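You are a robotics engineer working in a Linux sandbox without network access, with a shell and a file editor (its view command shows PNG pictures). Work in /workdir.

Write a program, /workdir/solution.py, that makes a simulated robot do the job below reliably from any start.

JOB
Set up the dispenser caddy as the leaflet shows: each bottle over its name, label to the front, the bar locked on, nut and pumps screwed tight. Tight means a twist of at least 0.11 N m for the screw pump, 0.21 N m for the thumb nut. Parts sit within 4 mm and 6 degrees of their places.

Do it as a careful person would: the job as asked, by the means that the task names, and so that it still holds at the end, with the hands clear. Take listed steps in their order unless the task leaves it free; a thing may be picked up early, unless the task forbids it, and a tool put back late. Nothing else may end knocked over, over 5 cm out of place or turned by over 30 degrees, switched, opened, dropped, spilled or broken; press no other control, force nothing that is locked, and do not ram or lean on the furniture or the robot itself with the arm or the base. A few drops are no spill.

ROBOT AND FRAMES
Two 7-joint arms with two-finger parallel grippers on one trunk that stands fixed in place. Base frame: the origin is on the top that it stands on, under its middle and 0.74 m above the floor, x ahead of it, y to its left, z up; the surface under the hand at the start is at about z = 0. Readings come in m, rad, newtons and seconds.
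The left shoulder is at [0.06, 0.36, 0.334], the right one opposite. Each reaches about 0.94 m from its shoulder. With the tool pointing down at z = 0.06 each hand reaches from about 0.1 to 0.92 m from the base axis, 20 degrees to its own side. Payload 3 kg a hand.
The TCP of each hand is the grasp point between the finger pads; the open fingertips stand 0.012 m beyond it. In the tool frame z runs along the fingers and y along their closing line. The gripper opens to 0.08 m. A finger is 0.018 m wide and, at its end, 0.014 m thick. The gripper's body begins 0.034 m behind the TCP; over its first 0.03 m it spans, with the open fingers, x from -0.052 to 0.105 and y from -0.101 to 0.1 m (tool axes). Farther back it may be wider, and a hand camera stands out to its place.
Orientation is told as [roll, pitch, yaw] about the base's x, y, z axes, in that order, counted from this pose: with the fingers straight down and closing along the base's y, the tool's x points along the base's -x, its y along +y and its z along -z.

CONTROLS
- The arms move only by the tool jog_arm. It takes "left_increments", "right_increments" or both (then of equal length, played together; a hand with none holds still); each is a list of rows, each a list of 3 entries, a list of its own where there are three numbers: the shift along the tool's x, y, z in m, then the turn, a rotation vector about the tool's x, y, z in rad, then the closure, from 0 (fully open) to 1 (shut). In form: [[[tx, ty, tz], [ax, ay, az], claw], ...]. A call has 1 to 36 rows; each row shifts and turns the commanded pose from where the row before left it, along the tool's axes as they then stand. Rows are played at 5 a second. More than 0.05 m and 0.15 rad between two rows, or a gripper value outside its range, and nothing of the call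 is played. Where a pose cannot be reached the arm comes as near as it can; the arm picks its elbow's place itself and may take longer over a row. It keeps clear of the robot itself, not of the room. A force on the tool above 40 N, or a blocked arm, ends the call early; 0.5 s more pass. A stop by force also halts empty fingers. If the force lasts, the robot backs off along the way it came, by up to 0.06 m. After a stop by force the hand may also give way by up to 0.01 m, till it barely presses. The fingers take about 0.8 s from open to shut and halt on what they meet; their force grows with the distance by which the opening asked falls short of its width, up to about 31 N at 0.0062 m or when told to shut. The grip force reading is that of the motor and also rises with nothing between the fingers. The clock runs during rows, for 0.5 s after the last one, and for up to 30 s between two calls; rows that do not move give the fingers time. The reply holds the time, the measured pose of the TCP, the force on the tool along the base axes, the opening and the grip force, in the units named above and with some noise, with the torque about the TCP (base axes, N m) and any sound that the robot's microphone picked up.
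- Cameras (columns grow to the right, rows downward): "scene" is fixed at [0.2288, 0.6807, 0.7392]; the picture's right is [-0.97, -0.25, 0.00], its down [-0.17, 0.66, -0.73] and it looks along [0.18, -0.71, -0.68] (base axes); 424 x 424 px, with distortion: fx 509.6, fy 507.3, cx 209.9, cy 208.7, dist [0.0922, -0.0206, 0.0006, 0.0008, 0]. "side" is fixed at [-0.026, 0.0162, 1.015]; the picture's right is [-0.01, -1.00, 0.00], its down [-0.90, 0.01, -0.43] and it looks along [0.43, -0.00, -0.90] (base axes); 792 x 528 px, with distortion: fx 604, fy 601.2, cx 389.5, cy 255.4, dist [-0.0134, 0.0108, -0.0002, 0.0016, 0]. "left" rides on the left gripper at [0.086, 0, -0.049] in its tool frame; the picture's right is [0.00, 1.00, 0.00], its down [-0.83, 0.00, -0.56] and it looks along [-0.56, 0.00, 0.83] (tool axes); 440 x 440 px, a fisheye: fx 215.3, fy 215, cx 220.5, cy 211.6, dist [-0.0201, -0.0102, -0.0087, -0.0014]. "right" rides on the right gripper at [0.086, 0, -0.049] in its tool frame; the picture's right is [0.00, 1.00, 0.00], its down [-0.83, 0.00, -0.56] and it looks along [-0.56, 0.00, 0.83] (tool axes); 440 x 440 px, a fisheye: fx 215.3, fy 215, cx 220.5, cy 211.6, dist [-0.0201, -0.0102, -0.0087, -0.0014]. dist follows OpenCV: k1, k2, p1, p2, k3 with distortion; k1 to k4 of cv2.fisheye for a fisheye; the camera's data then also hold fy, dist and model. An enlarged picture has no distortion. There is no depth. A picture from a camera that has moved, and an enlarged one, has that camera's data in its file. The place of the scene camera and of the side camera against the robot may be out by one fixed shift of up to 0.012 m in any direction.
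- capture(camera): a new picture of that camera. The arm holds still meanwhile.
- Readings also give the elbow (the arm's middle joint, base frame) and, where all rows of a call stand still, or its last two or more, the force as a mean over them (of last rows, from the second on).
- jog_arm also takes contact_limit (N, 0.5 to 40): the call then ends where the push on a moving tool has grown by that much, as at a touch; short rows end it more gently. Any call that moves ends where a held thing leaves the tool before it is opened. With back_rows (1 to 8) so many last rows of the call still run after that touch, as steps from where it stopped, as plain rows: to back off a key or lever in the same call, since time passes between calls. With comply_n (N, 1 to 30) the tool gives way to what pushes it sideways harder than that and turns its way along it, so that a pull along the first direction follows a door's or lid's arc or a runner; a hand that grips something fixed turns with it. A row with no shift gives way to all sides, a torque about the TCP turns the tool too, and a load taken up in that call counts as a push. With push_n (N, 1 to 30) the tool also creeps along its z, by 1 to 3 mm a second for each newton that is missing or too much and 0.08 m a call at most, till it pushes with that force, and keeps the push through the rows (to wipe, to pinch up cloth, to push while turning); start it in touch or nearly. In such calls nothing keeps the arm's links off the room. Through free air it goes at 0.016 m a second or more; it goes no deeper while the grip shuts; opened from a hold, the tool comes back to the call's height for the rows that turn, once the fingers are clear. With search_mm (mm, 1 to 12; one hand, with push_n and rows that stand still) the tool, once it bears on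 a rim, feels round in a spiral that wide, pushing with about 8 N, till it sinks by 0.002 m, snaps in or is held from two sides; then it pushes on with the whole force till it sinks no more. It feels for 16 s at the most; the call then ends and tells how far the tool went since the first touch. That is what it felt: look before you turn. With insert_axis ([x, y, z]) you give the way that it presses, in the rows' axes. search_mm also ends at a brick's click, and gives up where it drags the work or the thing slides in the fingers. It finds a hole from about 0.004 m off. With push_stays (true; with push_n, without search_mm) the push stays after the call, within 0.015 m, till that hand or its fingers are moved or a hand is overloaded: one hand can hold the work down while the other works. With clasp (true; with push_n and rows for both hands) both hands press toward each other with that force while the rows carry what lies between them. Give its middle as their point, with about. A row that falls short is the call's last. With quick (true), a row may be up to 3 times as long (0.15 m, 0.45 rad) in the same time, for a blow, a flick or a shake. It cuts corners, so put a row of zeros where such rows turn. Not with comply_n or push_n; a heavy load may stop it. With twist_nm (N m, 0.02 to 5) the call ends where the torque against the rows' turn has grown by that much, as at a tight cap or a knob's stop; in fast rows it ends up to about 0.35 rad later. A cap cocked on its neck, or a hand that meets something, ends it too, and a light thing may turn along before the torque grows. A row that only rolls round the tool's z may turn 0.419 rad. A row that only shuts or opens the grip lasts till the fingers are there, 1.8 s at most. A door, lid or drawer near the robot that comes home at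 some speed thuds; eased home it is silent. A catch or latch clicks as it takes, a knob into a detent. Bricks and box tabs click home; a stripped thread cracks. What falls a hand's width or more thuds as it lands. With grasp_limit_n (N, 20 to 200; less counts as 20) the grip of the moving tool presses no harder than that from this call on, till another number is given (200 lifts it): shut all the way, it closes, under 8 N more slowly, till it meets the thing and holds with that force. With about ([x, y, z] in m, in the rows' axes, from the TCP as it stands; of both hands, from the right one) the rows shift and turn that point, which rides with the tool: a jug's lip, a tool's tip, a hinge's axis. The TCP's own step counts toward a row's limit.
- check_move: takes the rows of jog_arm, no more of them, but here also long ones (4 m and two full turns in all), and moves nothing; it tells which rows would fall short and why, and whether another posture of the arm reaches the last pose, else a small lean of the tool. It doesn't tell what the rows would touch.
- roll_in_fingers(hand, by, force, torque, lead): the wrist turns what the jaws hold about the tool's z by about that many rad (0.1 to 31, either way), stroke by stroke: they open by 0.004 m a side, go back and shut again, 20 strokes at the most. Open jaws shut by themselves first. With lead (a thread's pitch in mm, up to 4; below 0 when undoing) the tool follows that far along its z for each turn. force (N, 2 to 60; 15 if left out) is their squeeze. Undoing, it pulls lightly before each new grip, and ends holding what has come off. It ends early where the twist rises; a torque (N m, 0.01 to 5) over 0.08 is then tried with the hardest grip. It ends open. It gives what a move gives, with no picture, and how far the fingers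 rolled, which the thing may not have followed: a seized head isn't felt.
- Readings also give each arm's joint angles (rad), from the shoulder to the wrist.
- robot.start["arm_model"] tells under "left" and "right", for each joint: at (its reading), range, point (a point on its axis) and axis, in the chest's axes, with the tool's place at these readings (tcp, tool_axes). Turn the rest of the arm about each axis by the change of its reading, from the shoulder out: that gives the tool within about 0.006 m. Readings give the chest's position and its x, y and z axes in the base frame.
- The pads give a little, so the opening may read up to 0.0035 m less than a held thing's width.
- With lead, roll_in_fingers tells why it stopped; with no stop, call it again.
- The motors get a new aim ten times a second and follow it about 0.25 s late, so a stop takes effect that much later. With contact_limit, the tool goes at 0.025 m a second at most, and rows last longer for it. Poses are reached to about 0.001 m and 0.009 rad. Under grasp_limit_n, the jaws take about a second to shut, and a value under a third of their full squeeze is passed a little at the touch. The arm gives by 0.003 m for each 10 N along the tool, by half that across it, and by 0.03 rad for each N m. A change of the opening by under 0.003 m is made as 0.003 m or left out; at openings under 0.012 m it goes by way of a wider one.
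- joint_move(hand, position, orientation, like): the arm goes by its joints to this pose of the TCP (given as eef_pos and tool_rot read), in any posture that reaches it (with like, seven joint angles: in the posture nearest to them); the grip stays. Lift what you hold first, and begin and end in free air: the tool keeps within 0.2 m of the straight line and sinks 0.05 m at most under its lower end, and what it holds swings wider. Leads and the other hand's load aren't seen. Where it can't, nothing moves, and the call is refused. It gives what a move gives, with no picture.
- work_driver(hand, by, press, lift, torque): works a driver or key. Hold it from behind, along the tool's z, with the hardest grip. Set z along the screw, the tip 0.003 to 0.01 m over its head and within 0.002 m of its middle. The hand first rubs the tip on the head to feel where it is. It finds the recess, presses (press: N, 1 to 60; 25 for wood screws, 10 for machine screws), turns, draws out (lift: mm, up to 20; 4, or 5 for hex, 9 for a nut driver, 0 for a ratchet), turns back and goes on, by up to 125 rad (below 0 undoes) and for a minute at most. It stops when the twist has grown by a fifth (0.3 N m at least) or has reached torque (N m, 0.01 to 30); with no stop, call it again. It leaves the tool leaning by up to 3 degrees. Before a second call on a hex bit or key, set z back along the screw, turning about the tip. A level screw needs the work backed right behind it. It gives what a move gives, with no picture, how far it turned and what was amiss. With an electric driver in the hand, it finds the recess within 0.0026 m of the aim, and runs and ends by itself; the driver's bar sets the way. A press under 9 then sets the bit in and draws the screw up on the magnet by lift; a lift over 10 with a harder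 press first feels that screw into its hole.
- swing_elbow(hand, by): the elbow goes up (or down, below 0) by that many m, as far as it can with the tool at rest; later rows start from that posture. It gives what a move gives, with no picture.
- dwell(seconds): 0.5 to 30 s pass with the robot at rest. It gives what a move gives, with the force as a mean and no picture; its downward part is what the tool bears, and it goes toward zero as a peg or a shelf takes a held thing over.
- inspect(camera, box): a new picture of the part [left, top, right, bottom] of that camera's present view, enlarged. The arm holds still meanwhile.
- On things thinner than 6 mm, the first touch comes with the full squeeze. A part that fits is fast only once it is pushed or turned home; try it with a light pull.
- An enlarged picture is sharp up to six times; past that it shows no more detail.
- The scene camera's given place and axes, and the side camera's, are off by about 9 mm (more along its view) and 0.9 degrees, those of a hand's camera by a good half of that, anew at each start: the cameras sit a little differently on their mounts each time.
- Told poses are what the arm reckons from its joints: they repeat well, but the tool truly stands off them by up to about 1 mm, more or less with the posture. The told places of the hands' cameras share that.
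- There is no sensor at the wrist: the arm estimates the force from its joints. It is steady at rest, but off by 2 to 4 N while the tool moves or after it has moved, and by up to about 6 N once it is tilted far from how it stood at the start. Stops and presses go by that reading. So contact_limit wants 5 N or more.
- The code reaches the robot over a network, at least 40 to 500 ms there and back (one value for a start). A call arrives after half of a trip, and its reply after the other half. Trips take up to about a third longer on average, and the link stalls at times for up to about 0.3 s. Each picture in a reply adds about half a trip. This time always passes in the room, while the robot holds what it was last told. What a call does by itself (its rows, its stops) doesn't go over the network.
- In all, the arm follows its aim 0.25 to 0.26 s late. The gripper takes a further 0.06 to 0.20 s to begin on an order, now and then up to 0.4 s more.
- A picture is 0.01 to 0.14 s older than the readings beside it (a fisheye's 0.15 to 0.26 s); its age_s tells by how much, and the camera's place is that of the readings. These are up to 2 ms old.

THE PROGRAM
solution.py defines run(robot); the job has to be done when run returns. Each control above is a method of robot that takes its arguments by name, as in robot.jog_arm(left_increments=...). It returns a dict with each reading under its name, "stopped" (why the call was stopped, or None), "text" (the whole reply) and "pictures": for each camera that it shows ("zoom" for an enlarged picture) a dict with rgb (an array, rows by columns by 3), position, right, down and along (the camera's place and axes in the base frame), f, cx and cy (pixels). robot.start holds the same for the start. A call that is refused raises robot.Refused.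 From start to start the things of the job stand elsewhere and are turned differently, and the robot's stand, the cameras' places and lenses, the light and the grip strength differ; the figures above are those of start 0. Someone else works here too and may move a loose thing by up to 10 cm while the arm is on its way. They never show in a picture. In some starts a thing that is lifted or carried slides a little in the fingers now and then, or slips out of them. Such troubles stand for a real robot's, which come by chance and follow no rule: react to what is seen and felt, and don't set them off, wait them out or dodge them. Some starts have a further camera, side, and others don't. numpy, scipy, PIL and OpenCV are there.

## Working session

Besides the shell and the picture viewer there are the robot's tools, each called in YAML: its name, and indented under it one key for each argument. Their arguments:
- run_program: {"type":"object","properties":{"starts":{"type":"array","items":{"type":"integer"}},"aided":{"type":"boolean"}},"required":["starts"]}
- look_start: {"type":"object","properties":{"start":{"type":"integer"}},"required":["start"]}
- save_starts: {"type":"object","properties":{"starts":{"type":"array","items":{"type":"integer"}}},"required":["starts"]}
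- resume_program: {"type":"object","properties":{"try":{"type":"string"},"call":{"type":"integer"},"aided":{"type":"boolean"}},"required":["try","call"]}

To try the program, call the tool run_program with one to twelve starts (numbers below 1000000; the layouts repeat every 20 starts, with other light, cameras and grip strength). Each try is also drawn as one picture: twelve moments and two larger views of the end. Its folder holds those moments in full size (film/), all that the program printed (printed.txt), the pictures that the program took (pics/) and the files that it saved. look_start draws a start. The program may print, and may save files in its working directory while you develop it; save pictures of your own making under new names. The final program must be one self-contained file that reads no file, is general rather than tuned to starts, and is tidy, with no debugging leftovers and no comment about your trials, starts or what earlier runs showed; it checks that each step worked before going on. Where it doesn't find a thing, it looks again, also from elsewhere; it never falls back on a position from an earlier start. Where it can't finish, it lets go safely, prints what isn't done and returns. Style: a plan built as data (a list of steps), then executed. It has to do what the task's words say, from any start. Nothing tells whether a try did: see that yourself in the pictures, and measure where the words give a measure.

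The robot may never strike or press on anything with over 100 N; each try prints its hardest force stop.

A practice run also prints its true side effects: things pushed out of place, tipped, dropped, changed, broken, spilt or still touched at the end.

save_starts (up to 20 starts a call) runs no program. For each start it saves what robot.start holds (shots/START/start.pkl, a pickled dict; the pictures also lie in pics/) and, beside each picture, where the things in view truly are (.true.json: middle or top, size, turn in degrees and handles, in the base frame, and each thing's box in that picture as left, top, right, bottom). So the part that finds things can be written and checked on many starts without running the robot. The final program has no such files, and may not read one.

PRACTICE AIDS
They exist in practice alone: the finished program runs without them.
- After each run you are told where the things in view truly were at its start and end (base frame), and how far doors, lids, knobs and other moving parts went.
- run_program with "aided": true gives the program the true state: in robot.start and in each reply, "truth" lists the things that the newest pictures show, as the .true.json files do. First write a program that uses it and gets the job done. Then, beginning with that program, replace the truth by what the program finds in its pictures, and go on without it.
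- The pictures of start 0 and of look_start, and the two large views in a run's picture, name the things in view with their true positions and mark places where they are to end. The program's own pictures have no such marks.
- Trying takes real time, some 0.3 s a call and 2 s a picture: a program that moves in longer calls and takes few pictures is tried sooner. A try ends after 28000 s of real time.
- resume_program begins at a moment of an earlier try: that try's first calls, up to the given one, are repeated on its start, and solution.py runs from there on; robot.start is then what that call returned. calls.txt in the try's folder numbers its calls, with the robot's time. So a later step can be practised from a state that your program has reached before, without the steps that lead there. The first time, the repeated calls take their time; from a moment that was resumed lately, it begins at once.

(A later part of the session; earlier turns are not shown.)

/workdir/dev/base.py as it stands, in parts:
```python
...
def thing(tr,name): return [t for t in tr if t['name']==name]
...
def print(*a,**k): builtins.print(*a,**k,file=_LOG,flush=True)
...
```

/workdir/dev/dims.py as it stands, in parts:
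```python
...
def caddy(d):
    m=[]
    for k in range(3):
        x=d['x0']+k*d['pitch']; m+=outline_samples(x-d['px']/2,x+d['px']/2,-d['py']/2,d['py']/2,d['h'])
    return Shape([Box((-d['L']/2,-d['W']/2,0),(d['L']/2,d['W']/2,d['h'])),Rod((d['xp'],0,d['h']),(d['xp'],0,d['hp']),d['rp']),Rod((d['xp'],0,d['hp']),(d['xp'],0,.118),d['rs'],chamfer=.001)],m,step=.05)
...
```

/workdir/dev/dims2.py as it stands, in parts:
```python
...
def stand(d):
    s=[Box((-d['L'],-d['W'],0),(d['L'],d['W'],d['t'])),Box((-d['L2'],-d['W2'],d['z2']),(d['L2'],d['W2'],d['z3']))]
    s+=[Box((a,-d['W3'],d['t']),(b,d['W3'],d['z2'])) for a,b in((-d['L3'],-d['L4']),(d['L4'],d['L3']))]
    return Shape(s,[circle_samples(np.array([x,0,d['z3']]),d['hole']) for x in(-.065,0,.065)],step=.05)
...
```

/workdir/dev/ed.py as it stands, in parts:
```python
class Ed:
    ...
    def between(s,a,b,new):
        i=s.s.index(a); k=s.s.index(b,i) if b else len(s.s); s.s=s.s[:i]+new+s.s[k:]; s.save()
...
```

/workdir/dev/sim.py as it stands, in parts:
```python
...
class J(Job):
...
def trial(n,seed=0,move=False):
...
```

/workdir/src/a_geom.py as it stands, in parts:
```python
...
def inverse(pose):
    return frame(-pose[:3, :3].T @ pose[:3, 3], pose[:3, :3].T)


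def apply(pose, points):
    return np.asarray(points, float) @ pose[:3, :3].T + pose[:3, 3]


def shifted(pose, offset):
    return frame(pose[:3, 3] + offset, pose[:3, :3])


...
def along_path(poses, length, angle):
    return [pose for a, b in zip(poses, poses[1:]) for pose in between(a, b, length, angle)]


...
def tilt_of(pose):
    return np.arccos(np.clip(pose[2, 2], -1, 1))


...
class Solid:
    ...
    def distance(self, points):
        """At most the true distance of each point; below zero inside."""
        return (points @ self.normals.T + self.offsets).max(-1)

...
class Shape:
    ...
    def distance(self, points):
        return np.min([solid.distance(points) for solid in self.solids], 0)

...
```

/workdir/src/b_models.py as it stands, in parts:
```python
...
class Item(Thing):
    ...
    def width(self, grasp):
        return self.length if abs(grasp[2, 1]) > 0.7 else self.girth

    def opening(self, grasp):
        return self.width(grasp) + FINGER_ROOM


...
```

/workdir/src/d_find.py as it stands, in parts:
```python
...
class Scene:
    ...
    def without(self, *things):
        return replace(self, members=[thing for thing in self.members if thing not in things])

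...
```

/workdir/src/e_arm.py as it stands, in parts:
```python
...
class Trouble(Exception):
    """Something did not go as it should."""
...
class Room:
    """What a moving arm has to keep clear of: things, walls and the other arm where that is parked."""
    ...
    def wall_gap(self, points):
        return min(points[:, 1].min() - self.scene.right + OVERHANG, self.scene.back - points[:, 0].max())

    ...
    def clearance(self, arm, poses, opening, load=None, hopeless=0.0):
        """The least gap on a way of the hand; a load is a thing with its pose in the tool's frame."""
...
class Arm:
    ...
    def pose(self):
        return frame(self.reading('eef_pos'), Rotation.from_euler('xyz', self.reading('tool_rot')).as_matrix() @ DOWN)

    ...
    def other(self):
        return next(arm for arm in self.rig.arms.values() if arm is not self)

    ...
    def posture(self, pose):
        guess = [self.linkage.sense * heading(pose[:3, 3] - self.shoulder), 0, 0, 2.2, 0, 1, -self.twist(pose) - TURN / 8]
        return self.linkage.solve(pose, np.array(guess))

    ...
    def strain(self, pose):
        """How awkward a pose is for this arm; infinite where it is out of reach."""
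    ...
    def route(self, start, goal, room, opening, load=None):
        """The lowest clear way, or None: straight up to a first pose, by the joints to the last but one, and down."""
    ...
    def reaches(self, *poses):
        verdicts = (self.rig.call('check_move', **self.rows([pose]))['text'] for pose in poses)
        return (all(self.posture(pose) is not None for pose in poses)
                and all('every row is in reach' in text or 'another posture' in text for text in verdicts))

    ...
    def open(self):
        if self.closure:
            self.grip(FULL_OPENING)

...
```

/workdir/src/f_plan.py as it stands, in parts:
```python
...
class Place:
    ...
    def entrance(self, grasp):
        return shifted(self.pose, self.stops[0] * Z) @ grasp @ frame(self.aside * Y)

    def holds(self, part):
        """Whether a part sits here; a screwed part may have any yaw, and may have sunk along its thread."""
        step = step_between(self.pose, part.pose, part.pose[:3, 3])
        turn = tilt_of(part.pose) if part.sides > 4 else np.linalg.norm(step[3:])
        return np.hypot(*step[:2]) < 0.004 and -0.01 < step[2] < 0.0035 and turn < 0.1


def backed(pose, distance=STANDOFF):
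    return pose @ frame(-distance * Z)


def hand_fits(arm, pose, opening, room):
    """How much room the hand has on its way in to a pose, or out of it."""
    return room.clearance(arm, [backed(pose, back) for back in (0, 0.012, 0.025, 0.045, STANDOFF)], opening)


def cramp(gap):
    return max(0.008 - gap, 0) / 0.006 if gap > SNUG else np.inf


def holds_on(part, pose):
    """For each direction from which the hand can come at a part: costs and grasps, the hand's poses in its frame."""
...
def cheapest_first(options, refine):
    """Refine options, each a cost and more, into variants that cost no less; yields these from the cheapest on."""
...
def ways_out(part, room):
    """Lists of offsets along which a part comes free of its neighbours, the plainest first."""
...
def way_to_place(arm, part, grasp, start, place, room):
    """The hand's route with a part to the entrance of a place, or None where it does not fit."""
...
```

```bash
cd /workdir && cat src/d_find.py; cat dev/sim.py dev/runsim.sh dev/harness.py dev/ed.py dev/t8.py dev/d1.py
```

```text
# ---------------------------------------------------------- finding things


def freedom(shift, turn, axes=np.eye(3)):
    """How far a thing may be off along and about some axes; a single number counts for all three."""
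    return np.kron(np.eye(2), axes) * np.r_[np.ones(3) * shift, np.ones(3) * turn]


RESTING = freedom((0.005, 0.005, 0), (0, 0, 0.15))
LOOSE = freedom(0.005, 0.15)


@dataclass
class Scene:
    """The things that there are, and where the table ends; walls stand at its right and back."""
    members: list
    left: float = 0.85
    right: float = -0.85
    back: float = 0.78

    @property
    def things(self):
        return [thing for thing in self.members if thing.pose is not None]

    def without(self, *things):
        return replace(self, members=[thing for thing in self.members if thing not in things])

    def on_table(self, points, margin=0.0):
        x, y = points[..., 0], points[..., 1]
        return (x > margin - 0.04) & (x < self.back - margin) & (y > self.right + margin) & (y < self.left - margin)

    def find_sides(self, views):
        xs, ys = np.arange(0.2, 0.45, 0.004), np.arange(-0.85, 0.85, 0.004)
        grid = np.stack(np.meshgrid(xs, ys, 0, indexing='ij'), -1)[:, :, 0]
        votes = np.zeros(grid.shape[:2])
        for view in views:
            seen = view.sees(grid.reshape(-1, 3), self.things).reshape(votes.shape)
            votes += seen * (sample(view.materials['table'], view.project(grid)) - 0.55)
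        across = np.cumsum(votes.sum(0))
        self.right, self.left = ys[across.argmin()], ys[across.argmax()]


@dataclass
class Fit:
    pose: np.ndarray = None
    score: float = 0.0
    support: float = -1.0
    outline: float = 0.0
    information: np.ndarray = None

    @property
    def merit(self):
        return self.score * (0.2 + self.outline)

    @property
    def fair(self):
        return self.support > 0.1 and self.outline > 0.33

    @property
    def present(self):
        """Enough to believe in a thing that was expected here."""
        return self.fair or self.support > -0.25 and self.outline > 0.42

    @property
    def good(self):
        return self.support > 0.25 and self.outline > 0.62


def settle(shape, pose, views, scene, play):
    """Fit a shape that is about at a pose: by its edges alone, and by its silhouette first."""
    evidence, fits = Evidence(shape, apply(pose, shape.middle), views, scene), []
    for start in (pose, evidence.climb(pose, play)[1]):
        thing = Thing(shape, start)
        outline, information = fit_edges(thing, views, scene, play)
        if shape.turned:
            thing.pose = frame(thing.pose[:3, 3], rotation(turn_onto(pose[:3, 2], thing.pose[:3, 2])) @ pose[:3, :3])
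        fits.append(Fit(thing.pose, evidence.score(thing.pose), evidence.support(thing.pose), outline, information))
    return max(fits, key=lambda fit: fit.outline + 0.15 * fit.support - 8 * separation(pose, fit.pose)[0])


def best_pose(shape, poses, views, scene, play, rounds=14):
    """The pose that the most promising of some poses climb to."""
    evidence, rated, near_by = [], [], 0.01 + 0.3 * shape.radius
    for pose in poses:
        middle = apply(pose, shape.middle)
        near = [item for item in evidence if np.linalg.norm(item.centre - middle) < near_by]
        if not near and len(evidence) < 8:
            evidence.append(Evidence(shape, middle, views, scene, near_by + 0.025))
            near = evidence[-1:]
        if near:
            rated.append((near[0].score(pose), pose, near[0]))
    for keep, effort in ((14, rounds // 3), (3, rounds)):
        rated = [item.climb(pose, play, effort) + (item,) for _, pose, item in sorted(rated, key=lambda r: -r[0])[:keep]]
    return max(rated, key=lambda r: r[0], default=(0, None))[1]


def locate(item, guesses, views, scene):
    """The best fit of an item: at one of the guesses, resting anywhere or, failing these, in any pose at all."""
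    def search(poses, play):
        pose = best_pose(item.shape, poses, views, scene, play)
        poses = [] if pose is None else [pose] + [pose @ twin for twin in item.twins]
        poses = [pose for pose in poses if lowest(item.shape, pose) > -0.008]
        return [settle(item.shape, pose, views, scene, play) for pose in poses]

    fits = search(guesses, RESTING) + search(seeds(item.shape, item.rests, views, scene), RESTING)
    best = max(fits, key=lambda fit: fit.merit, default=Fit())
    if item.spots:
        fits = [] if best.pose is None else [settle(item.shape, best.pose, views, scene, LOOSE)]
        if not any(fit.good for fit in [best] + fits):
            fits += search(seeds(item.shape, [], views, scene), LOOSE)
        fits = [fit for fit in fits if fit.outline > best.outline + 0.04 and lowest(item.shape, fit.pose) > -0.002]
        best = max([best] + fits, key=lambda fit: fit.merit)
    return best


def label_faces(bottle):
    """For each face of a bottle: a grid of points where a label would be, and the way that the face looks."""
    grid = np.stack(np.meshgrid(np.arange(*LABEL[0], 0.0004), -BOTTLE_HALF, np.arange(*LABEL[1], 0.0004)), -1)[0]
    return [(apply(bottle.pose @ turn, grid), -(bottle.pose @ turn)[:3, 1]) for turn in bottle.same]


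def lettering(face, view, scene):
    """How strongly a face is patterned, or None where the view does not show it well."""
    grid, outward = face
    seen = view.detail.sees(grid[::4, ::4].reshape(-1, 3), scene.things)
    if seen.mean() < 0.97 or outward @ unit(view.eye - grid.mean((0, 1))) < 0.3:
        return None
    patch = np.log(sample(view.detail.rgb.mean(2), view.detail.project(grid)) + 20)
    return np.abs(cv2.GaussianBlur(patch, (0, 0), 2) - cv2.GaussianBlur(patch, (0, 0), 7))[6:-6, 6:-6].mean()


def read_label(bottle, views, scene):
    """Turn a bottle's pose so that its front is the labelled face; returns whether that face is known."""
    patterns = []
    for face in label_faces(bottle):
        seen = [value for value in (lettering(face, view, scene) for view in views) if value is not None]
        patterns.append(max(seen, default=LETTERED))
    bottle.pose = bottle.pose @ bottle.same[np.argmax(patterns)]
    return max(patterns) > LETTERED or patterns.count(LETTERED) == 1


def calibrate(mount, item, views, scene):
    """Correct a camera's mount until its views agree on where an item stands; returns how far they still differ."""
    def unpack(values):
        return nudged(frame(), values[:6], 0 * Z), nudged(start, np.r_[values[6:8], 0, 0, 0, values[8]], start[:3, 3])

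    def misfits(values):
        error, pose = unpack(values)
        return [step_between(pose, told @ error @ seen, apply(pose, item.shape.middle)) for told, seen, _ in sightings]

    def residuals(values):
        weighted = [weight @ misfit for (_, _, weight), misfit in zip(sightings, misfits(values))]
        return np.concatenate(weighted + [values[:6] / np.repeat((0.005, 0.01), 3)])

    for play in (RESTING, freedom(0.003, 0.02), freedom(0.002, 0.02)):
        start, sightings = item.pose, []
        for view in views:
            fit = settle(item.shape, start, [view], scene, play)
            doubt = 4 * np.linalg.inv(fit.information + np.eye(6)) + np.diag(np.repeat((0.0005, 0.003), 3) ** 2)
            if play is RESTING:
                doubt += np.diag(np.repeat((0.002, 0.03), 3) ** 2)
            sightings.append((view.told, inverse(view.pose) @ fit.pose, np.linalg.inv(np.linalg.cholesky(doubt))))
        values = least_squares(residuals, np.zeros(9), x_scale=0.01, loss='soft_l1').x
        mount.error, item.pose = unpack(values)
    return max(np.linalg.norm(misfit[:3]) for misfit in misfits(values))


"""kinematic stand-in: sim.py [-m] starts"""
import sys; sys.path.insert(0,"/workdir/dev")
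exec(open("/workdir/dev/lib.py").read()); from t8 import layout
RIGHT={0:-.602,2:-.602,4:-.558,7:-.718,8:-.682,10:-.502,14:-.594,15:-.606,16:-.61,17:-.566,19:-.642,13:-.606}
class Fake:
    class Refused(Exception): pass
    def __init__(s,n):
        s.start=pickle.load(open(f'/workdir/shots/{n}/start.pkl','rb')); s.calls=0
    def set(s,side,pose,q=None):
        a=s.job.rig.arms[side]; q=a.posture(pose) if q is None else q; s.calls+=1
        r={'stopped':None,'text':'',f'{side}_eef_pos':pose[:3,3],f'{side}_tool_rot':Rotation.from_matrix(pose[:3,:3]@DOWN).as_euler('xyz')}
        if q is None: print('   !no IK',side,pose[:3,3])
        else:
            r[f'{side}_joint angles']=q; P=a.linkage.forward(q)[1]; r[f'{side}_elbow']=P[3]
            s.miny=min(getattr(s,'miny',1),P[2:5,1].min()-s.job.scene.right)
        return r
    def jog_arm(s,left_increments=None,right_increments=None,**k):
        side='left' if left_increments else 'right'; a=s.job.rig.arms[side]; pose=a.pose
        for t,w,c in left_increments or right_increments: pose=pose@frame(t,rotation(w))
        r=s.set(side,pose); w=(1-c)*.08
        if c==1: w=a.held.width(a.grasp) if a.held else s.target
        r[f'{side}_gripper_width']=w; return r
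    def joint_move(s,hand,position,orientation,like): return s.set(hand,frame(position,Rotation.from_euler('xyz',orientation).as_matrix()@DOWN),np.array(like))
    def check_move(s,**k): return dict(text='every row is in reach')
    def dwell(s,**k): return dict(stopped=None)
    def roll_in_fingers(s,**k): s.job.nut.pose[2,3]=.104; return dict(text='rose to the torque')
class V:
    def __init__(s,a): s.eye=apply(a.pose,CAMERA)
Arm.look=lambda a,p=None:V(a)
read_label=lambda *a:True
calibrate=lambda *a:0
Scene.find_sides=lambda *a:None
class J(Job):
    def take_stock(j,views,items,slack,anew=None):
        for it in items:
            if it.pose is None: it.pose=j.truth[it]
        if j.rest.pose is None: j.rest.pose=j.rest0
    def refit(j,*a,**k): pass
    def take(j,arm,part,grasp,*a,**k):
        j.rig.robot.target=part.width(grasp); Job.take(j,arm,part,grasp,*a,**k)
    def plan_pick(j,part,levels):
        t=time.time(); r=Job.plan_pick(j,part,levels); j.log.append(f"{part.name[:4]}:{r[0].side[0]}{np.degrees(HALF-tilt_of(part.pose@r[1])):.0f}"+(f'({time.time()-t:.0f}s)' if time.time()-t>15 else '')+('/slide' if len(r[2])>1 else '')+('/LEN' if abs(r[1][2,1])>.7 else '')); return r
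    def set_down(j,arm,place):
        r=Job.set_down(j,arm,place); j.placed=(arm.held,place.pose); j.log[-1]+='>'+(place.anchor.name[:4] if place.anchor else 'TABLE')+f"{np.degrees(HALF-tilt_of(arm.pose)):.0f}"; return r
    def deliver(j,*a):
        Job.deliver(j,*a); j.placed[0].pose=j.placed[1]
    def screw_pump(j,name):
        pump=j.bring(lambda:j.pump_for(name),[j.necks[name]]); S=[]
        while j.screwed[name]<COLLAR_TURN:
            arm,sw=j.turn(pump,(QUARTER,-QUARTER),np.clip(COLLAR_TURN+.5-j.screwed[name],.6,HALF),COLLAR_PITCH); j.let_go(arm); j.screwed[name]+=sw; S.append(arm.side[0]); pump.pose[2,3]=max(pump.pose[2,3],.108)
        pump.pose=shifted(j.necks[name].pose,-.006*Z); j.log.append(''.join(S))
def trial(n,seed=0,move=False):
    rng=np.random.default_rng(n+100*seed); rb=Fake(n); j=J(rb); rb.job=j; j.log=[]; T=layout(n); j.truth={}; j.scene.right=RIGHT.get(n,-.58); j.scene.left=.65
    names={'dispenser caddy':[j.caddy],'pump stand':[j.stand],'leaflet':[j.leaflet],'locking bar':[j.bar],'thumb nut':[j.nut],'screw pump':list(j.pumps),**{k+' bottle':[b] for k,b in j.bottles.items()}}; lie=[]
    for t in T:
        if names.get(t['name']):
            it=names[t['name']].pop()
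            if t['tilt']>20: lie.append((it,t)); continue
            P=standing(0*Z,np.radians(t['yaw'])); it.pose=shifted(P,np.array(t['centre'])-apply(P,it.shape.middle))
            if abs(it.pose[2,3])<.0011: it.pose[2,3]=0
    if j.nut.pose is None: j.nut.pose=frame((.26,-.2,0))
    for it in names['screw pump']: lie.append((it,dict(centre=[.3,-.35,0])))
    j.rest.pose=j.rest0=j.bar.pose@frame((.005,0,-REST_TOP))
    for it,t in lie:
        room=Room(j.scene)
        for k in range(300):
            rest=it.rests[rng.integers(2)]; P=standing(0*Z,np.radians(t.get('yaw',0))-heading(rest[:3,0]) if k<20 and not move else rng.uniform(0,TURN))@rest; it.pose=shifted(P,(np.array(t['centre'])+rng.normal(size=3)*k*.0004-apply(P,it.shape.middle))*(1,1,0))
            if room.gap(it)>.0005: break
    if move:
        for it in rng.choice([*j.bottles.values(),j.nut,j.caddy,j.stand][:5],2,replace=False):
            room,p0=Room(j.scene.without(it)),it.pose
            for k in range(100):
                it.pose=nudged(p0,np.r_[rng.uniform(.03,.1)*compass(rng.uniform(0,TURN)),0,0,rng.normal()*.3],it.middle)
                if room.gap(it)>.015: break
            else: it.pose=p0
    for it in j.items: j.truth[it]=it.pose; it.pose=None
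    j.rest.pose=None; t0=time.time(); msg='OK'
    try:
        for step in PLAN:
            for names in step.names: getattr(j,step.action.__name__)(*names)
    except Trouble as e: msg=f'TROUBLE {step.task.format(*names)[:25]}: {e}'
    print(n,msg,f'{time.time()-t0:.0f}s calls {rb.calls} wall {rb.miny:.2f}',' '.join(j.log),flush=True); return j
if __name__=='__main__':
    A=sys.argv[1:]; seed=int(A.pop(0)[2:]) if A[0].startswith('-m') else 0
    for n in map(int,A): j=trial(n,seed,seed>0)
export OMP_NUM_THREADS=1; cd /workdir/dev; M=$1; (timeout 570 python3 sim.py $M 13 1 2 3 4 10 11 12 14 0 > /tmp/s1.txt 2>&1 & timeout 570 python3 sim.py $M 5 6 7 8 9 15 16 17 18 19 > /tmp/s2.txt 2>&1; wait); cat /tmp/s1.txt /tmp/s2.txt | cut -c1-330
"""dev only: wraps the program's namespace with logging; also replays logs offline"""
import pickle,time,os,sys,traceback,builtins,numpy as np,cv2
np.set_printoptions(precision=2,suppress=True,linewidth=220)
TN={'caddy':'dispenser caddy','bar':'locking bar','nut':'thumb nut','pump':'screw pump'}
def pack(r):
    r=dict(r); r['pictures']={k:dict(p,rgb=cv2.imencode('.png',np.asarray(p['rgb']))[1]) for k,p in (r.get('pictures') or {}).items()}; return r
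def unpack(r):
    r=dict(r); r['pictures']={k:dict(p,rgb=cv2.imdecode(p['rgb'],1)) for k,p in r['pictures'].items()}; return r
def records(path):
    with open(path,'rb') as f:
        while True:
            try: yield pickle.load(f)
            except (EOFError,pickle.UnpicklingError): return
class Stop(BaseException): pass
class Proxy:
    def __init__(s,robot,out,save=True):
        s.r=robot; s.Refused=robot.Refused; s.n=0; s.out=out; s.truth={}; s.t=0
        s.f=open('calls.pkl','wb') if save else None
        s.start=s.note('start',{},robot.start)
    def note(s,name,k,r):
        if s.f: pickle.dump((name,k,pack(r)),s.f); s.f.flush()
        if r.get('truth') and r.get('pictures'):
            for n in {t['name'] for t in r['truth']}:
                new=[t for t in r['truth'] if t['name']==n]
                s.truth[n]=new+([t for t in s.truth.get(n,[]) if all(np.linalg.norm(np.subtract(t['centre'],u['centre']))>.02 for u in new)][:3-len(new)] if n=='screw pump' else [])
        s.t=r.get('t',s.t)
        return {k:v for k,v in r.items() if k!='truth'}
    def __getattr__(s,name):
        def f(**k):
            s.n+=1
            try: r=getattr(s.r,name)(**k)
            except s.Refused as e:
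                s.out('REFUSED',name,e)
                if s.f: pickle.dump((name,k,dict(refused=str(e),pictures={})),s.f)
                raise
            if isinstance(s.r,Replay): s.n=s.r.i
            ex=[x for x in r['text'].split('\n') if x.strip() and not x.startswith(('left_','right_','chest','t:','head pan','truth')) and 'joints allow' not in x and 'every row' not in x and not x.startswith('hardest press') and 'another posture' not in x]
            if ex and name not in('capture','inspect'):
                h=k.get('hand') or ('left' if 'left_increments' in k else 'right')
                s.out('   >',name,h[0],r.get(h+'_eef_pos'),r.get(h+'_contact_force'),' | '.join(ex).replace("the force on the tool changed by as much as was asked; the commanded pose now lies on the row's line, as far along as the tool got",'CONTACT')[:230])
            return s.note(name,k,r)
        return f
class Replay:
    class Refused(Exception): pass
    def __init__(s,path,stop=10**9):
        s.R=list(records(path)); s.i=0; s.start=unpack(s.R[0][2]); s.stop=stop
    def __getattr__(s,name):
        def f(**k):
            while name!='check_move' and s.i+1<len(s.R) and s.R[s.i+1][0]=='check_move': s.i+=1
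            if s.i+1>=min(len(s.R),s.stop+1): raise Stop('end of log')
            if s.R[s.i+1][0]!=name:
                if name=='check_move': return dict(text='every row is in reach')
                raise Stop(f'diverged at {s.i+1}: {name} vs {s.R[s.i+1][0]}')
            s.i+=1; r=s.R[s.i][2]
            if 'refused' in r: raise s.Refused(r['refused'])
            return unpack(r)
        return f
def instrument(g,robot,save=True,logfile='log.txt'):
    F=open(logfile,'w') if logfile else sys.stdout; t0=time.time(); P=None
    def out(*a): builtins.print(f'[{P.n if P else 0:4d} {P.t if P else 0:5.0f} {time.time()-t0:4.0f}]',*a,file=F,flush=True)
    P=Proxy(robot,out,save); g['P']=P; g['out']=out
    def pr(*a):
        out('##',*a)
        if save and not str(a[0]).startswith('done'): builtins.print(P.n,*a)
    g['print']=pr
    def err(item,pose=None):
        pose=item.pose if pose is None else pose
        if pose is None: return 'None'
        m=g['apply'](pose,item.shape.middle); T=P.truth.get(TN.get(item.name,item.name)); tilt=np.degrees(g['tilt_of'](pose)); yaw=np.degrees(g['heading'](pose[:3,0]))
        s=f'{(pose[:3,3]*1e3).round(1)} y{yaw:.0f} t{tilt:.1f}'
        if T:
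            t=min(T,key=lambda t:np.linalg.norm(t['centre']-m)); s+=f' err{((m-t["centre"])*1e3).round(1)} dy{(yaw-t["yaw"]+180)%360-180:.0f} T{t["tilt"]}'
        return s
    g['err']=err; last={}
    def wrap(owner,name,after=None,before=None):
        fn=owner[name] if isinstance(owner,dict) else getattr(owner,name)
        def w(*a,**k):
            if before: before(*a,**k)
            r=fn(*a,**k)
            if after: after(r,*a,**k)
            return r
        if isinstance(owner,dict): owner[name]=w
        else: setattr(owner,name,w)
    g['hook']=wrap; J=g['Job']; fs=lambda f:f's{f.support:.2f} o{f.outline:.2f}'
    wrap(J,'__init__',lambda r,j,*a:g.update(JOB=j))
    wrap(g,'settle',lambda r,*a:last.update(fit=r))
    wrap(g,'locate',lambda r,item,gs,views,sc:out(f' locate {item.name} v{len(views)}',fs(r),f'sc{r.score*1e4:.0f}',err(item,r.pose) if r.pose is not None else None))
    wrap(J,'confirm',lambda r,j,item,*a:(not r or not last['fit'].present) and out(' confirm',item.name,r,fs(last['fit']),err(item)))
    fn=J.refit
    def refit(j,item,*a,**k):
        p0=item.pose
        try: fn(j,item,*a,**k)
        finally: f=last['fit']; st=g['step_between'](p0,f.pose,p0[:3,3]); out(' refit',item.name,fs(f),'d',(st[:3]*1e3).round(1),np.degrees(st[3:]).round(1),err(item,f.pose))
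    J.refit=refit
    wrap(g,'calibrate',lambda r,m,item,*a:out('calibrate',round(r*1e3,2),(m.error[:3,3]*1e3).round(1),(g['rotation_vector'](m.error[:3,:3])*1e3).round(1),err(item)))
    pat=[]
    wrap(g,'lettering',lambda r,*a:pat.append(None if r is None else round(float(r)*1e3,1)))
    wrap(g,'read_label',lambda r,b,*a:(out(' label',r,pat,err(b)),pat.clear()))
    def gr(grasp): return f'spot{(grasp[:3,3]*1e3).round(1)} z{grasp[:3,2].round(2)} x{grasp[:3,0].round(2)}'
    wrap(J,'plan_pick',lambda r,j,part,*a:out('PICK',part.name,r[0].side,gr(r[1]),'out',(r[2][-1]*1e3).round()))
    wrap(J,'set_down',lambda r,j,arm,pl:out('SET',arm.held.name,r,'z',round((arm.held.pose[2,3]-pl.pose[2,3])*1e3,1),'on',pl.anchor.name if pl.anchor else ('table',pl.pose[:3,3].round(2),pl.pose[2,2].round(1))))
    wrap(J,'turn',lambda r,j,part,*a:out('TURN',part.name,r[0].side,round(r[1],2),{k[0]:round(v,2) for k,v in j.screwed.items() if v}))
    wrap(g['Scene'],'find_sides',lambda r,s,*a:out('table',round(s.left,3),round(s.right,3),round(s.back,3)))
    return P
def wrapped(g):
    run=g['run']
    def go(robot):
        P=instrument(g,robot)
        try: run(P)
        except Exception: g['out'](traceback.format_exc()); builtins.print(traceback.format_exc()[-600:])
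        g['out']('END')
    return go
class Ed:
    def __init__(s,name): s.p='/workdir/'+(name if '/' in name else __import__('glob').glob(f'/workdir/src/{name}_*.py')[0][9:]); s.s=open(s.p).read()
    def __call__(s,a,b):
        assert a in s.s,'NOT FOUND: '+a; s.s=s.s.replace(a,b); s.save()
    def between(s,a,b,new):
        i=s.s.index(a); k=s.s.index(b,i) if b else len(s.s); s.s=s.s[:i]+new+s.s[k:]; s.save()
    def save(s): open(s.p,'w').write(s.s)
from lib import *
import json
def layout(s):
    d={}
    for f in glob.glob(f'/workdir/shots/{s}/pics/*.true.json'):
        for t in json.load(open(f))['things']: d[(t['name'],tuple(t['centre']))]=t
    return list(d.values())
if __name__=='__main__':
  for s in range(20):
    T=layout(s); l=[t for t in T if t['name']=='leaflet'][0]
    far=apply(standing(np.r_[l['centre'][:2],0],np.radians(l['yaw'])),leaflet_shape().corners)[:,0].max()
    msg=f"{s} leaflet {l['centre'][:2]} {l['yaw']} far {far:.3f} other x {max(t['centre'][0] for t in T if t is not l)} ymin {min(t['centre'][1] for t in T)}"
    f=glob.glob(f'/workdir/runs/00[68]_start{s}/log.pkl')
    if f:
        L=pickle.load(open(f[0],'rb')); M={h:Mount() for h in('left','right')}
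        views=[View(i['pic'],M[i['hand']],[hand_at(frame(*i['pose']),i['width'])]) for i in L['items'] if i['tag']=='survey']
        sc=Scene(robot_body()+[Thing(leaflet_shape(),standing(np.r_[l['centre'][:2],0],np.radians(l['yaw'])))]); sc.find_table(views)
        xs,ys=np.arange(.55,.95,.004),np.arange(sc.right+.03,sc.left-.03,.01); G=np.stack(np.meshgrid(xs,ys,0,indexing='ij'),-1)[:,:,0]; E=[]
        for v in views:
            seen=v.sees(G.reshape(-1,3),sc.things).reshape(G.shape[:2]); im=sample(v.smooth,v.project(G))
            E.append(np.where(seen[2:]&seen[:-2],np.linalg.norm(im[2:]-im[:-2],axis=2),np.nan))
        E=np.hstack(E); m=np.nan_to_num(np.nanmedian(E,1)); pk=[i for i in range(1,len(m)-1) if m[i]>=m[i-1] and m[i]>m[i+1] and m[i]>.03]
        msg+=f" right {sc.right:.3f} peaks {[(round(float(xs[i+1]),3),round(float(m[i]),2)) for i in pk]}"
    print(msg)
import sys,collections; __name__='x'; exec(open('sim.py').read())
def diag(j,part,levels):
    room=Room(j.scene.without(part)); holds=list(holds_on(part,j.arms,Room(j.scene))); ways=list(itertools.islice(ways_out(part,room),5))
    print(' DIAG',part.name,part.pose[:3,3],'z',part.pose[:3,2],'x',part.pose[:3,0],'holds',len(holds),collections.Counter((a.side[0],round(np.degrees(HALF-tilt_of(part.pose@g)))) for c,a,g in holds),'ways',[w[-1].round(2).tolist() for w in ways],'gap',room.gap(part))
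    for places in levels:
        C=collections.Counter(); opts=[(c+a.strain(p.pose@g),a,g,p) for c,a,g in holds for p in places]; opts=sorted([o for o in opts if o[0]<np.inf],key=lambda o:o[0])[:150]
        for c,arm,grasp,place in opts:
            hand=part.pose@grasp; out=next((P for P in ([shifted(hand,o) for o in w] for w in ways) if room.clearance(arm,along_path([hand]+P,.012,1),part.width)>SNUG),None); h2=place.pose@grasp
            k='out' if not out else 'fits' if hand_fits(arm,part,h2,room)<=SNUG else 'entr' if room.clearance(arm,between(h2,place.entrance(grasp),.015,1),part.width)<=SNUG else 'ikpick' if arm.posture(hand) is None else 'ikplace' if arm.posture(h2) is None else 'route' if not way_to_place(arm,part,grasp,out[-1],place,room) else 'approach' if not arm.route(PARKING[arm.side],backed(hand),Room(j.scene),part.opening) else 'ok'
            C[arm.side[0]+k]+=1
        print('   places',len(places),dict(C))
o=J.plan_pick
def pp(j,part,levels):
    if sum(l.startswith(part.name[:4]) and 'TABLE' in l for l in j.log)>1: diag(j,part,levels); raise Trouble('loop')
    try: return o(j,part,levels)
    except Trouble: diag(j,part,levels); raise
J.plan_pick=pp
A=sys.argv[1:]; seed=int(A.pop(0)[2:]) if A[0].startswith('-m') else 0
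for n in map(int,A): j=trial(n,seed,seed>0)
```

View /workdir/start0/pics/000_side.png

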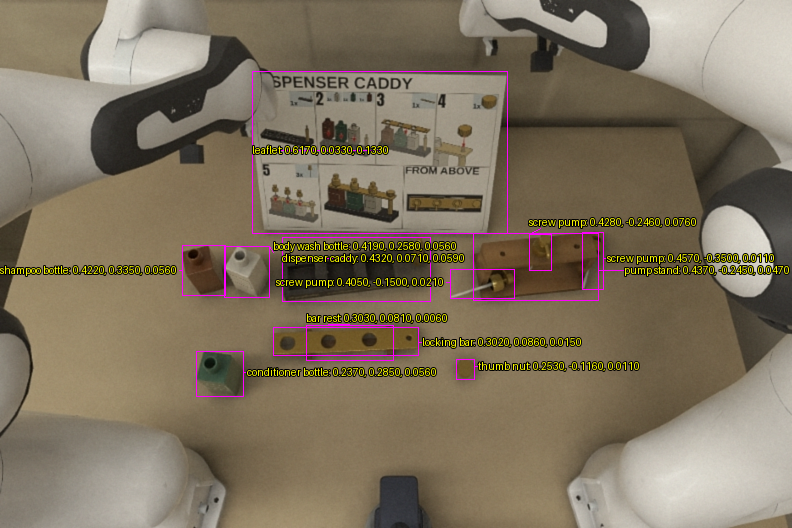

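```bash
cd /workdir/dev && cat lib.py && export OMP_NUM_THREADS=1 && timeout 500 python3 -m cProfile -o /tmp/p.prof sim.py 2 && python3 -c "
import pstats; pstats.Stats('/tmp/p.prof').sort_stats('cumtime').print_stats(38)" | cut -c1-130 | tail -42
```

```text
import sys,glob,pickle,time,os
for _f in sorted(glob.glob('/workdir/src/[a-z]_*.py')): exec(compile(open(_f).read(),_f,'exec'))
np.set_printoptions(precision=2,suppress=True,linewidth=200)
def draw(view,things,scene=None,sc=2,col=(0,0,255)):
    im=cv2.resize(view.rgb[:,:,::-1].astype(np.uint8),None,fx=sc,fy=sc,interpolation=cv2.INTER_CUBIC)
    for t in things:
        U,N,O,J=visible_edges(view,t,(scene or Scene(list(things))).without(t))
        for u,o in zip(U,O): cv2.circle(im,tuple(np.round(((u+.5)*sc-.5)*8).astype(int)),5,col if o else (255,0,0),-1,cv2.LINE_AA,3)
    return im
def grid(ims,cols):
    ims=list(ims); ims+=[ims[0]*0]*(-len(ims)%cols); return np.vstack([np.hstack(ims[i:i+cols]) for i in range(0,len(ims),cols)])
lg=lambda T:np.r_[T[:3,3]*1e3,rotation_vector(T[:3,:3])*1e3]
2 OK 186s calls 354 wall 0.09 sham:l45>cadd45 cond:r45(34s)>TABLE45 cond:l15>cadd15 body:r15(17s)>cadd15 bar:r0>cadd0 nut:l0(33s)>cadd0 pump:r15>sham15 rrrrr pump:r0>cond0 rrrrr pump:r30>pump60 pump:r0>body0 rrrrr

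   ncalls  tottime  percall  cumtime  percall filename:lineno(function)
    538/1    0.010    0.000  186.901  186.901 {built-in method builtins.exec}
        1    0.000    0.000  186.901  186.901 sim.py:1(<module>)
        1    0.001    0.001  186.050  186.050 sim.py:52(trial)
        8    0.003    0.000  177.950   22.244 /workdir/src/g_job.py:303(bring)
     5247    0.307    0.000  140.986    0.027 /workdir/src/e_arm.py:43(clearance)
       10    0.005    0.001  138.191   13.819 sim.py:41(plan_pick)
       10    0.021    0.002  138.185   13.819 /workdir/src/g_job.py:194(plan_pick)
    49611   21.366    0.000  112.255    0.002 /workdir/src/e_arm.py:26(gap)
      561    0.062    0.000  111.571    0.199 /workdir/src/e_arm.py:173(route)
       66    0.004    0.000  105.469    1.598 /workdir/src/f_plan.py:58(cheapest_first)
     1195    0.019    0.000  105.461    0.088 /workdir/src/g_job.py:212(variants)
     1308    0.024    0.000   94.831    0.073 /workdir/src/g_job.py:201(leaving)
  2537611   87.680    0.000   87.680    0.000 {method 'reduce' of 'numpy.ufunc' objects}
   917548    0.450    0.000   81.105    0.000 {method 'max' of 'numpy.ndarray' objects}
        3    0.000    0.000   75.404   25.135 /workdir/src/g_job.py:367(seat_bottle)
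        3    0.001    0.000   57.095   19.032 sim.py:47(screw_pump)
        1    0.000    0.000   38.263   38.263 /workdir/src/g_job.py:373(screw_nut)
       72    0.002    0.000   36.393    0.505 /workdir/src/f_plan.py:87(way_to_place)
     2516    0.018    0.000   34.051    0.014 /workdir/src/f_plan.py:35(hand_fits)
    42743    6.857    0.000   22.118    0.001 /workdir/src/e_arm.py:35(arm_gap)
       46    0.201    0.004   21.535    0.468 /workdir/src/g_job.py:107(look_round)
    49820    0.423    0.000   21.029    0.000 /workdir/src/a_geom.py:226(distance)
   534483    4.821    0.000   19.522    0.000 /workdir/src/a_geom.py:145(distance)
       19    0.015    0.001   18.296    0.963 /workdir/src/g_job.py:143(examine)
    57768    2.342    0.000   17.738    0.000 /workdir/src/e_arm.py:66(forward)
     5645    0.038    0.000   16.251    0.003 /workdir/src/e_arm.py:140(posture)
     5645    0.857    0.000   15.382    0.003 /workdir/src/e_arm.py:75(solve)
        1    0.000    0.000   11.339   11.339 /workdir/src/g_job.py:370(seat_bar)
       10    0.001    0.000   10.209    1.021 sim.py:45(deliver)
       10    0.002    0.000   10.208    1.021 /workdir/src/g_job.py:283(deliver)
       10    0.068    0.007   10.196    1.020 /workdir/src/g_job.py:172(waiting_places)
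    58116    0.257    0.000    9.837    0.000 /workdir/src/e_arm.py:159(strain)
    31237    0.108    0.000    9.639    0.000 /workdir/src/e_arm.py:184(<genexpr>)
43721/42075    0.028    0.000    9.256    0.000 {built-in method builtins.next}
       20    0.000    0.000    9.199    0.460 /workdir/src/g_job.py:292(<genexpr>)
       29    0.000    0.000    9.173    0.316 /workdir/src/g_job.py:291(<genexpr>)
```

```bash
cd /workdir/dev && cat > /tmp/e.py <<'EOF'
from ed import Ed
a=Ed('a')
a("""        return (points @ self.normals.T + self.offsets).max(-1)
""","""        return (self.normals @ points.T + self.offsets[:, None]).max(0)
""")
e=Ed('e')
e.between("    def gap(self, thing):","    def wall_gap",'''    def around(self, centre, radius):
        return self.points[self.points @ (2 * centre) - self.squares > centre @ centre - radius ** 2]

    def gap(self, thing):
        """How far a thing is from other things and the walls, up to 0.04."""
        shape = thing.shape
        local = apply(inverse(thing.pose), self.around(thing.middle, shape.radius + 0.04))
        near = local[(np.abs(local - shape.middle) > shape.high - shape.middle + 0.04) @ np.ones(3) == 0]
        return min(shape.distance(near).min(initial=0.04) if len(near) else 0.04, self.wall_gap(thing.corners))

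''')
e("""        self.points = np.vstack([apply(thing.pose, thing.shape.skin) for thing in scene.things])
""","""        self.points = np.vstack([apply(thing.pose, thing.shape.skin) for thing in scene.things])
        self.squares = np.sum(self.points ** 2, 1)
""")
e("""        offsets, along = self.points[self.points[:, 2] > wrist[2] - 0.1] - wrist, elbow - wrist
""","""        along = elbow - wrist
        offsets = self.around(wrist + 0.35 * along, 0.25) - wrist
""")
e("return min(shape.distance(near).min(initial=0.04) if len(near) else 0.04, self.wall_gap(thing.corners))","return min(shape.distance(near).min() if len(near) else 1, 0.04, self.wall_gap(thing.corners))")
g=Ed('g')
g("other.shape.distance(apply(inverse(other.pose), centre)) < 0.1]","other.shape.distance(apply(inverse(other.pose), [centre])) < 0.1]")
EOF
python3 /tmp/e.py 2>&1 || PYTHONPATH=. python3 /tmp/e.py; grep -n "\.distance(" ../src/*.py
```

```text
Traceback (most recent call last):
  File "/tmp/e.py", line 1, in <module>
    from ed import Ed
ModuleNotFoundError: No module named 'ed'
../src/a_geom.py:217:            points = points[Solid(np.vstack([corners + 0.001 * facing, corners - 0.01 * facing])).distance(points) > 0]
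../src/a_geom.py:227:        return np.min([solid.distance(points) for solid in self.solids], 0)
../src/e_arm.py:35:        return min(shape.distance(near).min() if len(near) else 1, 0.04, self.wall_gap(thing.corners))
../src/g_job.py:153:                        or other.shape.distance(apply(inverse(other.pose), [centre])) < 0.1]
```

```bash
cd /workdir/dev && cat > /tmp/e.py <<'EOF'
from ed import Ed
g=Ed('g')
g.between("        @lru_cache(None)\n        def leaving","        raise Trouble(f'there is no way to take the",'''        @lru_cache(None)
        def leaving(arm, i, k):
            grasp = holds[i][k][1]
            hand = part.pose @ grasp
            cost = cramp(hand_fits(arm, hand, part.opening(grasp), room))
            for way in ways if cost < np.inf and arm.posture(hand) is not None else ():
                poses = along_path([shifted(hand, offset) for offset in [0 * Z] + way], 0.012, 1)
                if rest.clearance(arm, poses, part.width(grasp)) > SNUG:
                    return cost, way
            return np.inf, None

        @lru_cache(None)
        def in_reach(arm, i, k):
            grasp = holds[i][k][1]
            return arm.route(PARKING[arm.side], backed(part.pose @ grasp), room, part.opening(grasp)) is not None

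        def variants(cost, arm, i, place):
            for k, (extra, grasp) in enumerate(holds[i]):
                tight, way = leaving(arm, i, k)
                if way:
                    tight += cramp(hand_fits(arm, place.pose @ grasp, part.opening(grasp), rest))
                    yield cost + extra + tight, arm, i, k, way, place
                    if tight == 0:
                        return

        for places in levels:
            options = [(cost + arm.strain(place.pose @ holds[i][0][1]) + place.cost, arm, i, place)
                       for cost, arm, i in starts if cost < np.inf for place in places]
            options = (option for option in cheapest_first(options, variants) if in_reach(*option[1:4]))
            for _, arm, i, k, way, place in itertools.islice(options, 40):
                grasp = holds[i][k][1]
                lifted = shifted(part.pose @ grasp, way[-1])
                if way_to_place(arm, part, grasp, lifted, place, rest):
                    self.use(arm)
                    if arm.reaches(part.pose @ grasp, lifted, place.pose @ grasp):
                        return arm, grasp, way
''')
EOF
PYTHONPATH=. python3 /tmp/e.py
cat > d1.py <<'EOF'
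import sys,collections; __name__='x'; exec(open('sim.py').read())
def diag(j,part,levels):
    room=Room(j.scene); rest=Room(j.scene.without(part)); holds=holds_on(part,part.pose); ways=list(itertools.islice(ways_out(part,rest),5))
    print(' DIAG',part.name,part.pose[:3,3],'z',part.pose[:3,2],'x',part.pose[:3,0],'ways',[w[-1].round(2).tolist() for w in ways],'gap',rest.gap(part), 'stand',j.stand.pose[:3,3],j.stand.pose[:3,0],'caddy',j.caddy.pose[:3,3],j.caddy.pose[:3,0])
    C=collections.Counter(); H=[]
    for arm in j.arms:
        for grp in holds:
            for c,g in grp:
                hand=part.pose@g; key=arm.side[0]+str(round(np.degrees(HALF-tilt_of(hand))))
                if arm.strain(hand)==np.inf: continue
                k='fit' if hand_fits(arm,hand,part.opening(g),room)<=SNUG else 'ik' if arm.posture(hand) is None else 'route' if not arm.route(PARKING[arm.side],backed(hand),room,part.opening(g)) else 'ok'
                C[key+k]+=1
                if k=='ok': H.append((arm,g)); break
    print('  holds',dict(C))
    for places in levels:
        C=collections.Counter(); opts=[(a.strain(part.pose@g)+a.strain(p.pose@g)+p.cost,a,g,p) for a,g in H for p in places]; opts=sorted([o for o in opts if o[0]<np.inf],key=lambda o:o[0])[:100]
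        for c,arm,grasp,place in opts:
            hand=part.pose@grasp; w=part.width(grasp); out=next((P for P in ([shifted(hand,o) for o in wy] for wy in ways) if rest.clearance(arm,along_path([hand]+P,.012,1),w)>SNUG),None); h2=place.pose@grasp
            k='out' if not out else 'fits' if hand_fits(arm,h2,part.opening(grasp),rest)<=SNUG else 'entr' if rest.clearance(arm,between(h2,place.entrance(grasp),.015,1),w)<=SNUG else 'ikplace' if arm.posture(h2) is None else 'route' if not way_to_place(arm,part,grasp,out[-1],place,rest) else 'ok'
            C[arm.side[0]+k]+=1
        print('   places',len(places),dict(C))
o=J.plan_pick
def pp(j,part,levels):
    if sum(l.startswith(part.name[:4]) and 'TABLE' in l for l in j.log)>1: diag(j,part,levels); raise Trouble('loop')
    try: return o(j,part,levels)
    except Trouble: diag(j,part,levels); raise
J.plan_pick=pp
A=sys.argv[1:]; seed=int(A.pop(0)[2:]) if A[0].startswith('-m') else 0
for n in map(int,A): j=trial(n,seed,seed>0)
EOF
export OMP_NUM_THREADS=1; (timeout 500 python3 d1.py 1 > /tmp/a.txt 2>&1 & timeout 500 python3 d1.py 7 > /tmp/b.txt 2>&1; wait); cat /tmp/a.txt /tmp/b.txt
```

```text
1 TROUBLE screw a pump tight on the: there is no clear way for the right arm 26s calls 276 wall 0.05 sham:l45>TABLE45 sham:l15>cadd15 cond:l45>cadd45 body:l0>cadd0 bar:l0>cadd0 nut:l0>cadd0 pump:l15>sham15 lllll pump:l0>cond0 lllll pump:r30/LEN>TABLE30 pump:r30
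 DIAG bar [ 0.13 -0.11  0.01] z [0. 0. 1.] x [-0.47 -0.88  0.  ] ways [[0.0, 0.0, 0.03], [0.0, 0.0, 0.04], [0.0, 0.0, 0.06], [0.02, 0.0, 0.04], [0.02, 0.01, 0.04]] gap -1.734723475976807e-18 stand [ 0.27 -0.36  0.  ] [ 0. -1.  0.] caddy [ 0.34 -0.05  0.  ] [ 0.14 -0.99  0.  ]
  holds {'l0fit': 11, 'l0route': 1, 'l15fit': 20, 'l30fit': 24, 'l45fit': 24, 'l15route': 4, 'r0fit': 14, 'r0route': 2, 'r15fit': 26, 'r30fit': 36, 'r45fit': 48, 'r15route': 8, 'r30route': 4}
   places 1 {}
   places 12 {}
   places 0 {}
7 TROUBLE lay the bar over the neck: there is no way to take the bar and put it down 22s calls 89 wall 0.24 sham:l45>cadd45 cond:r15>cadd15 body:r0>cadd0
```

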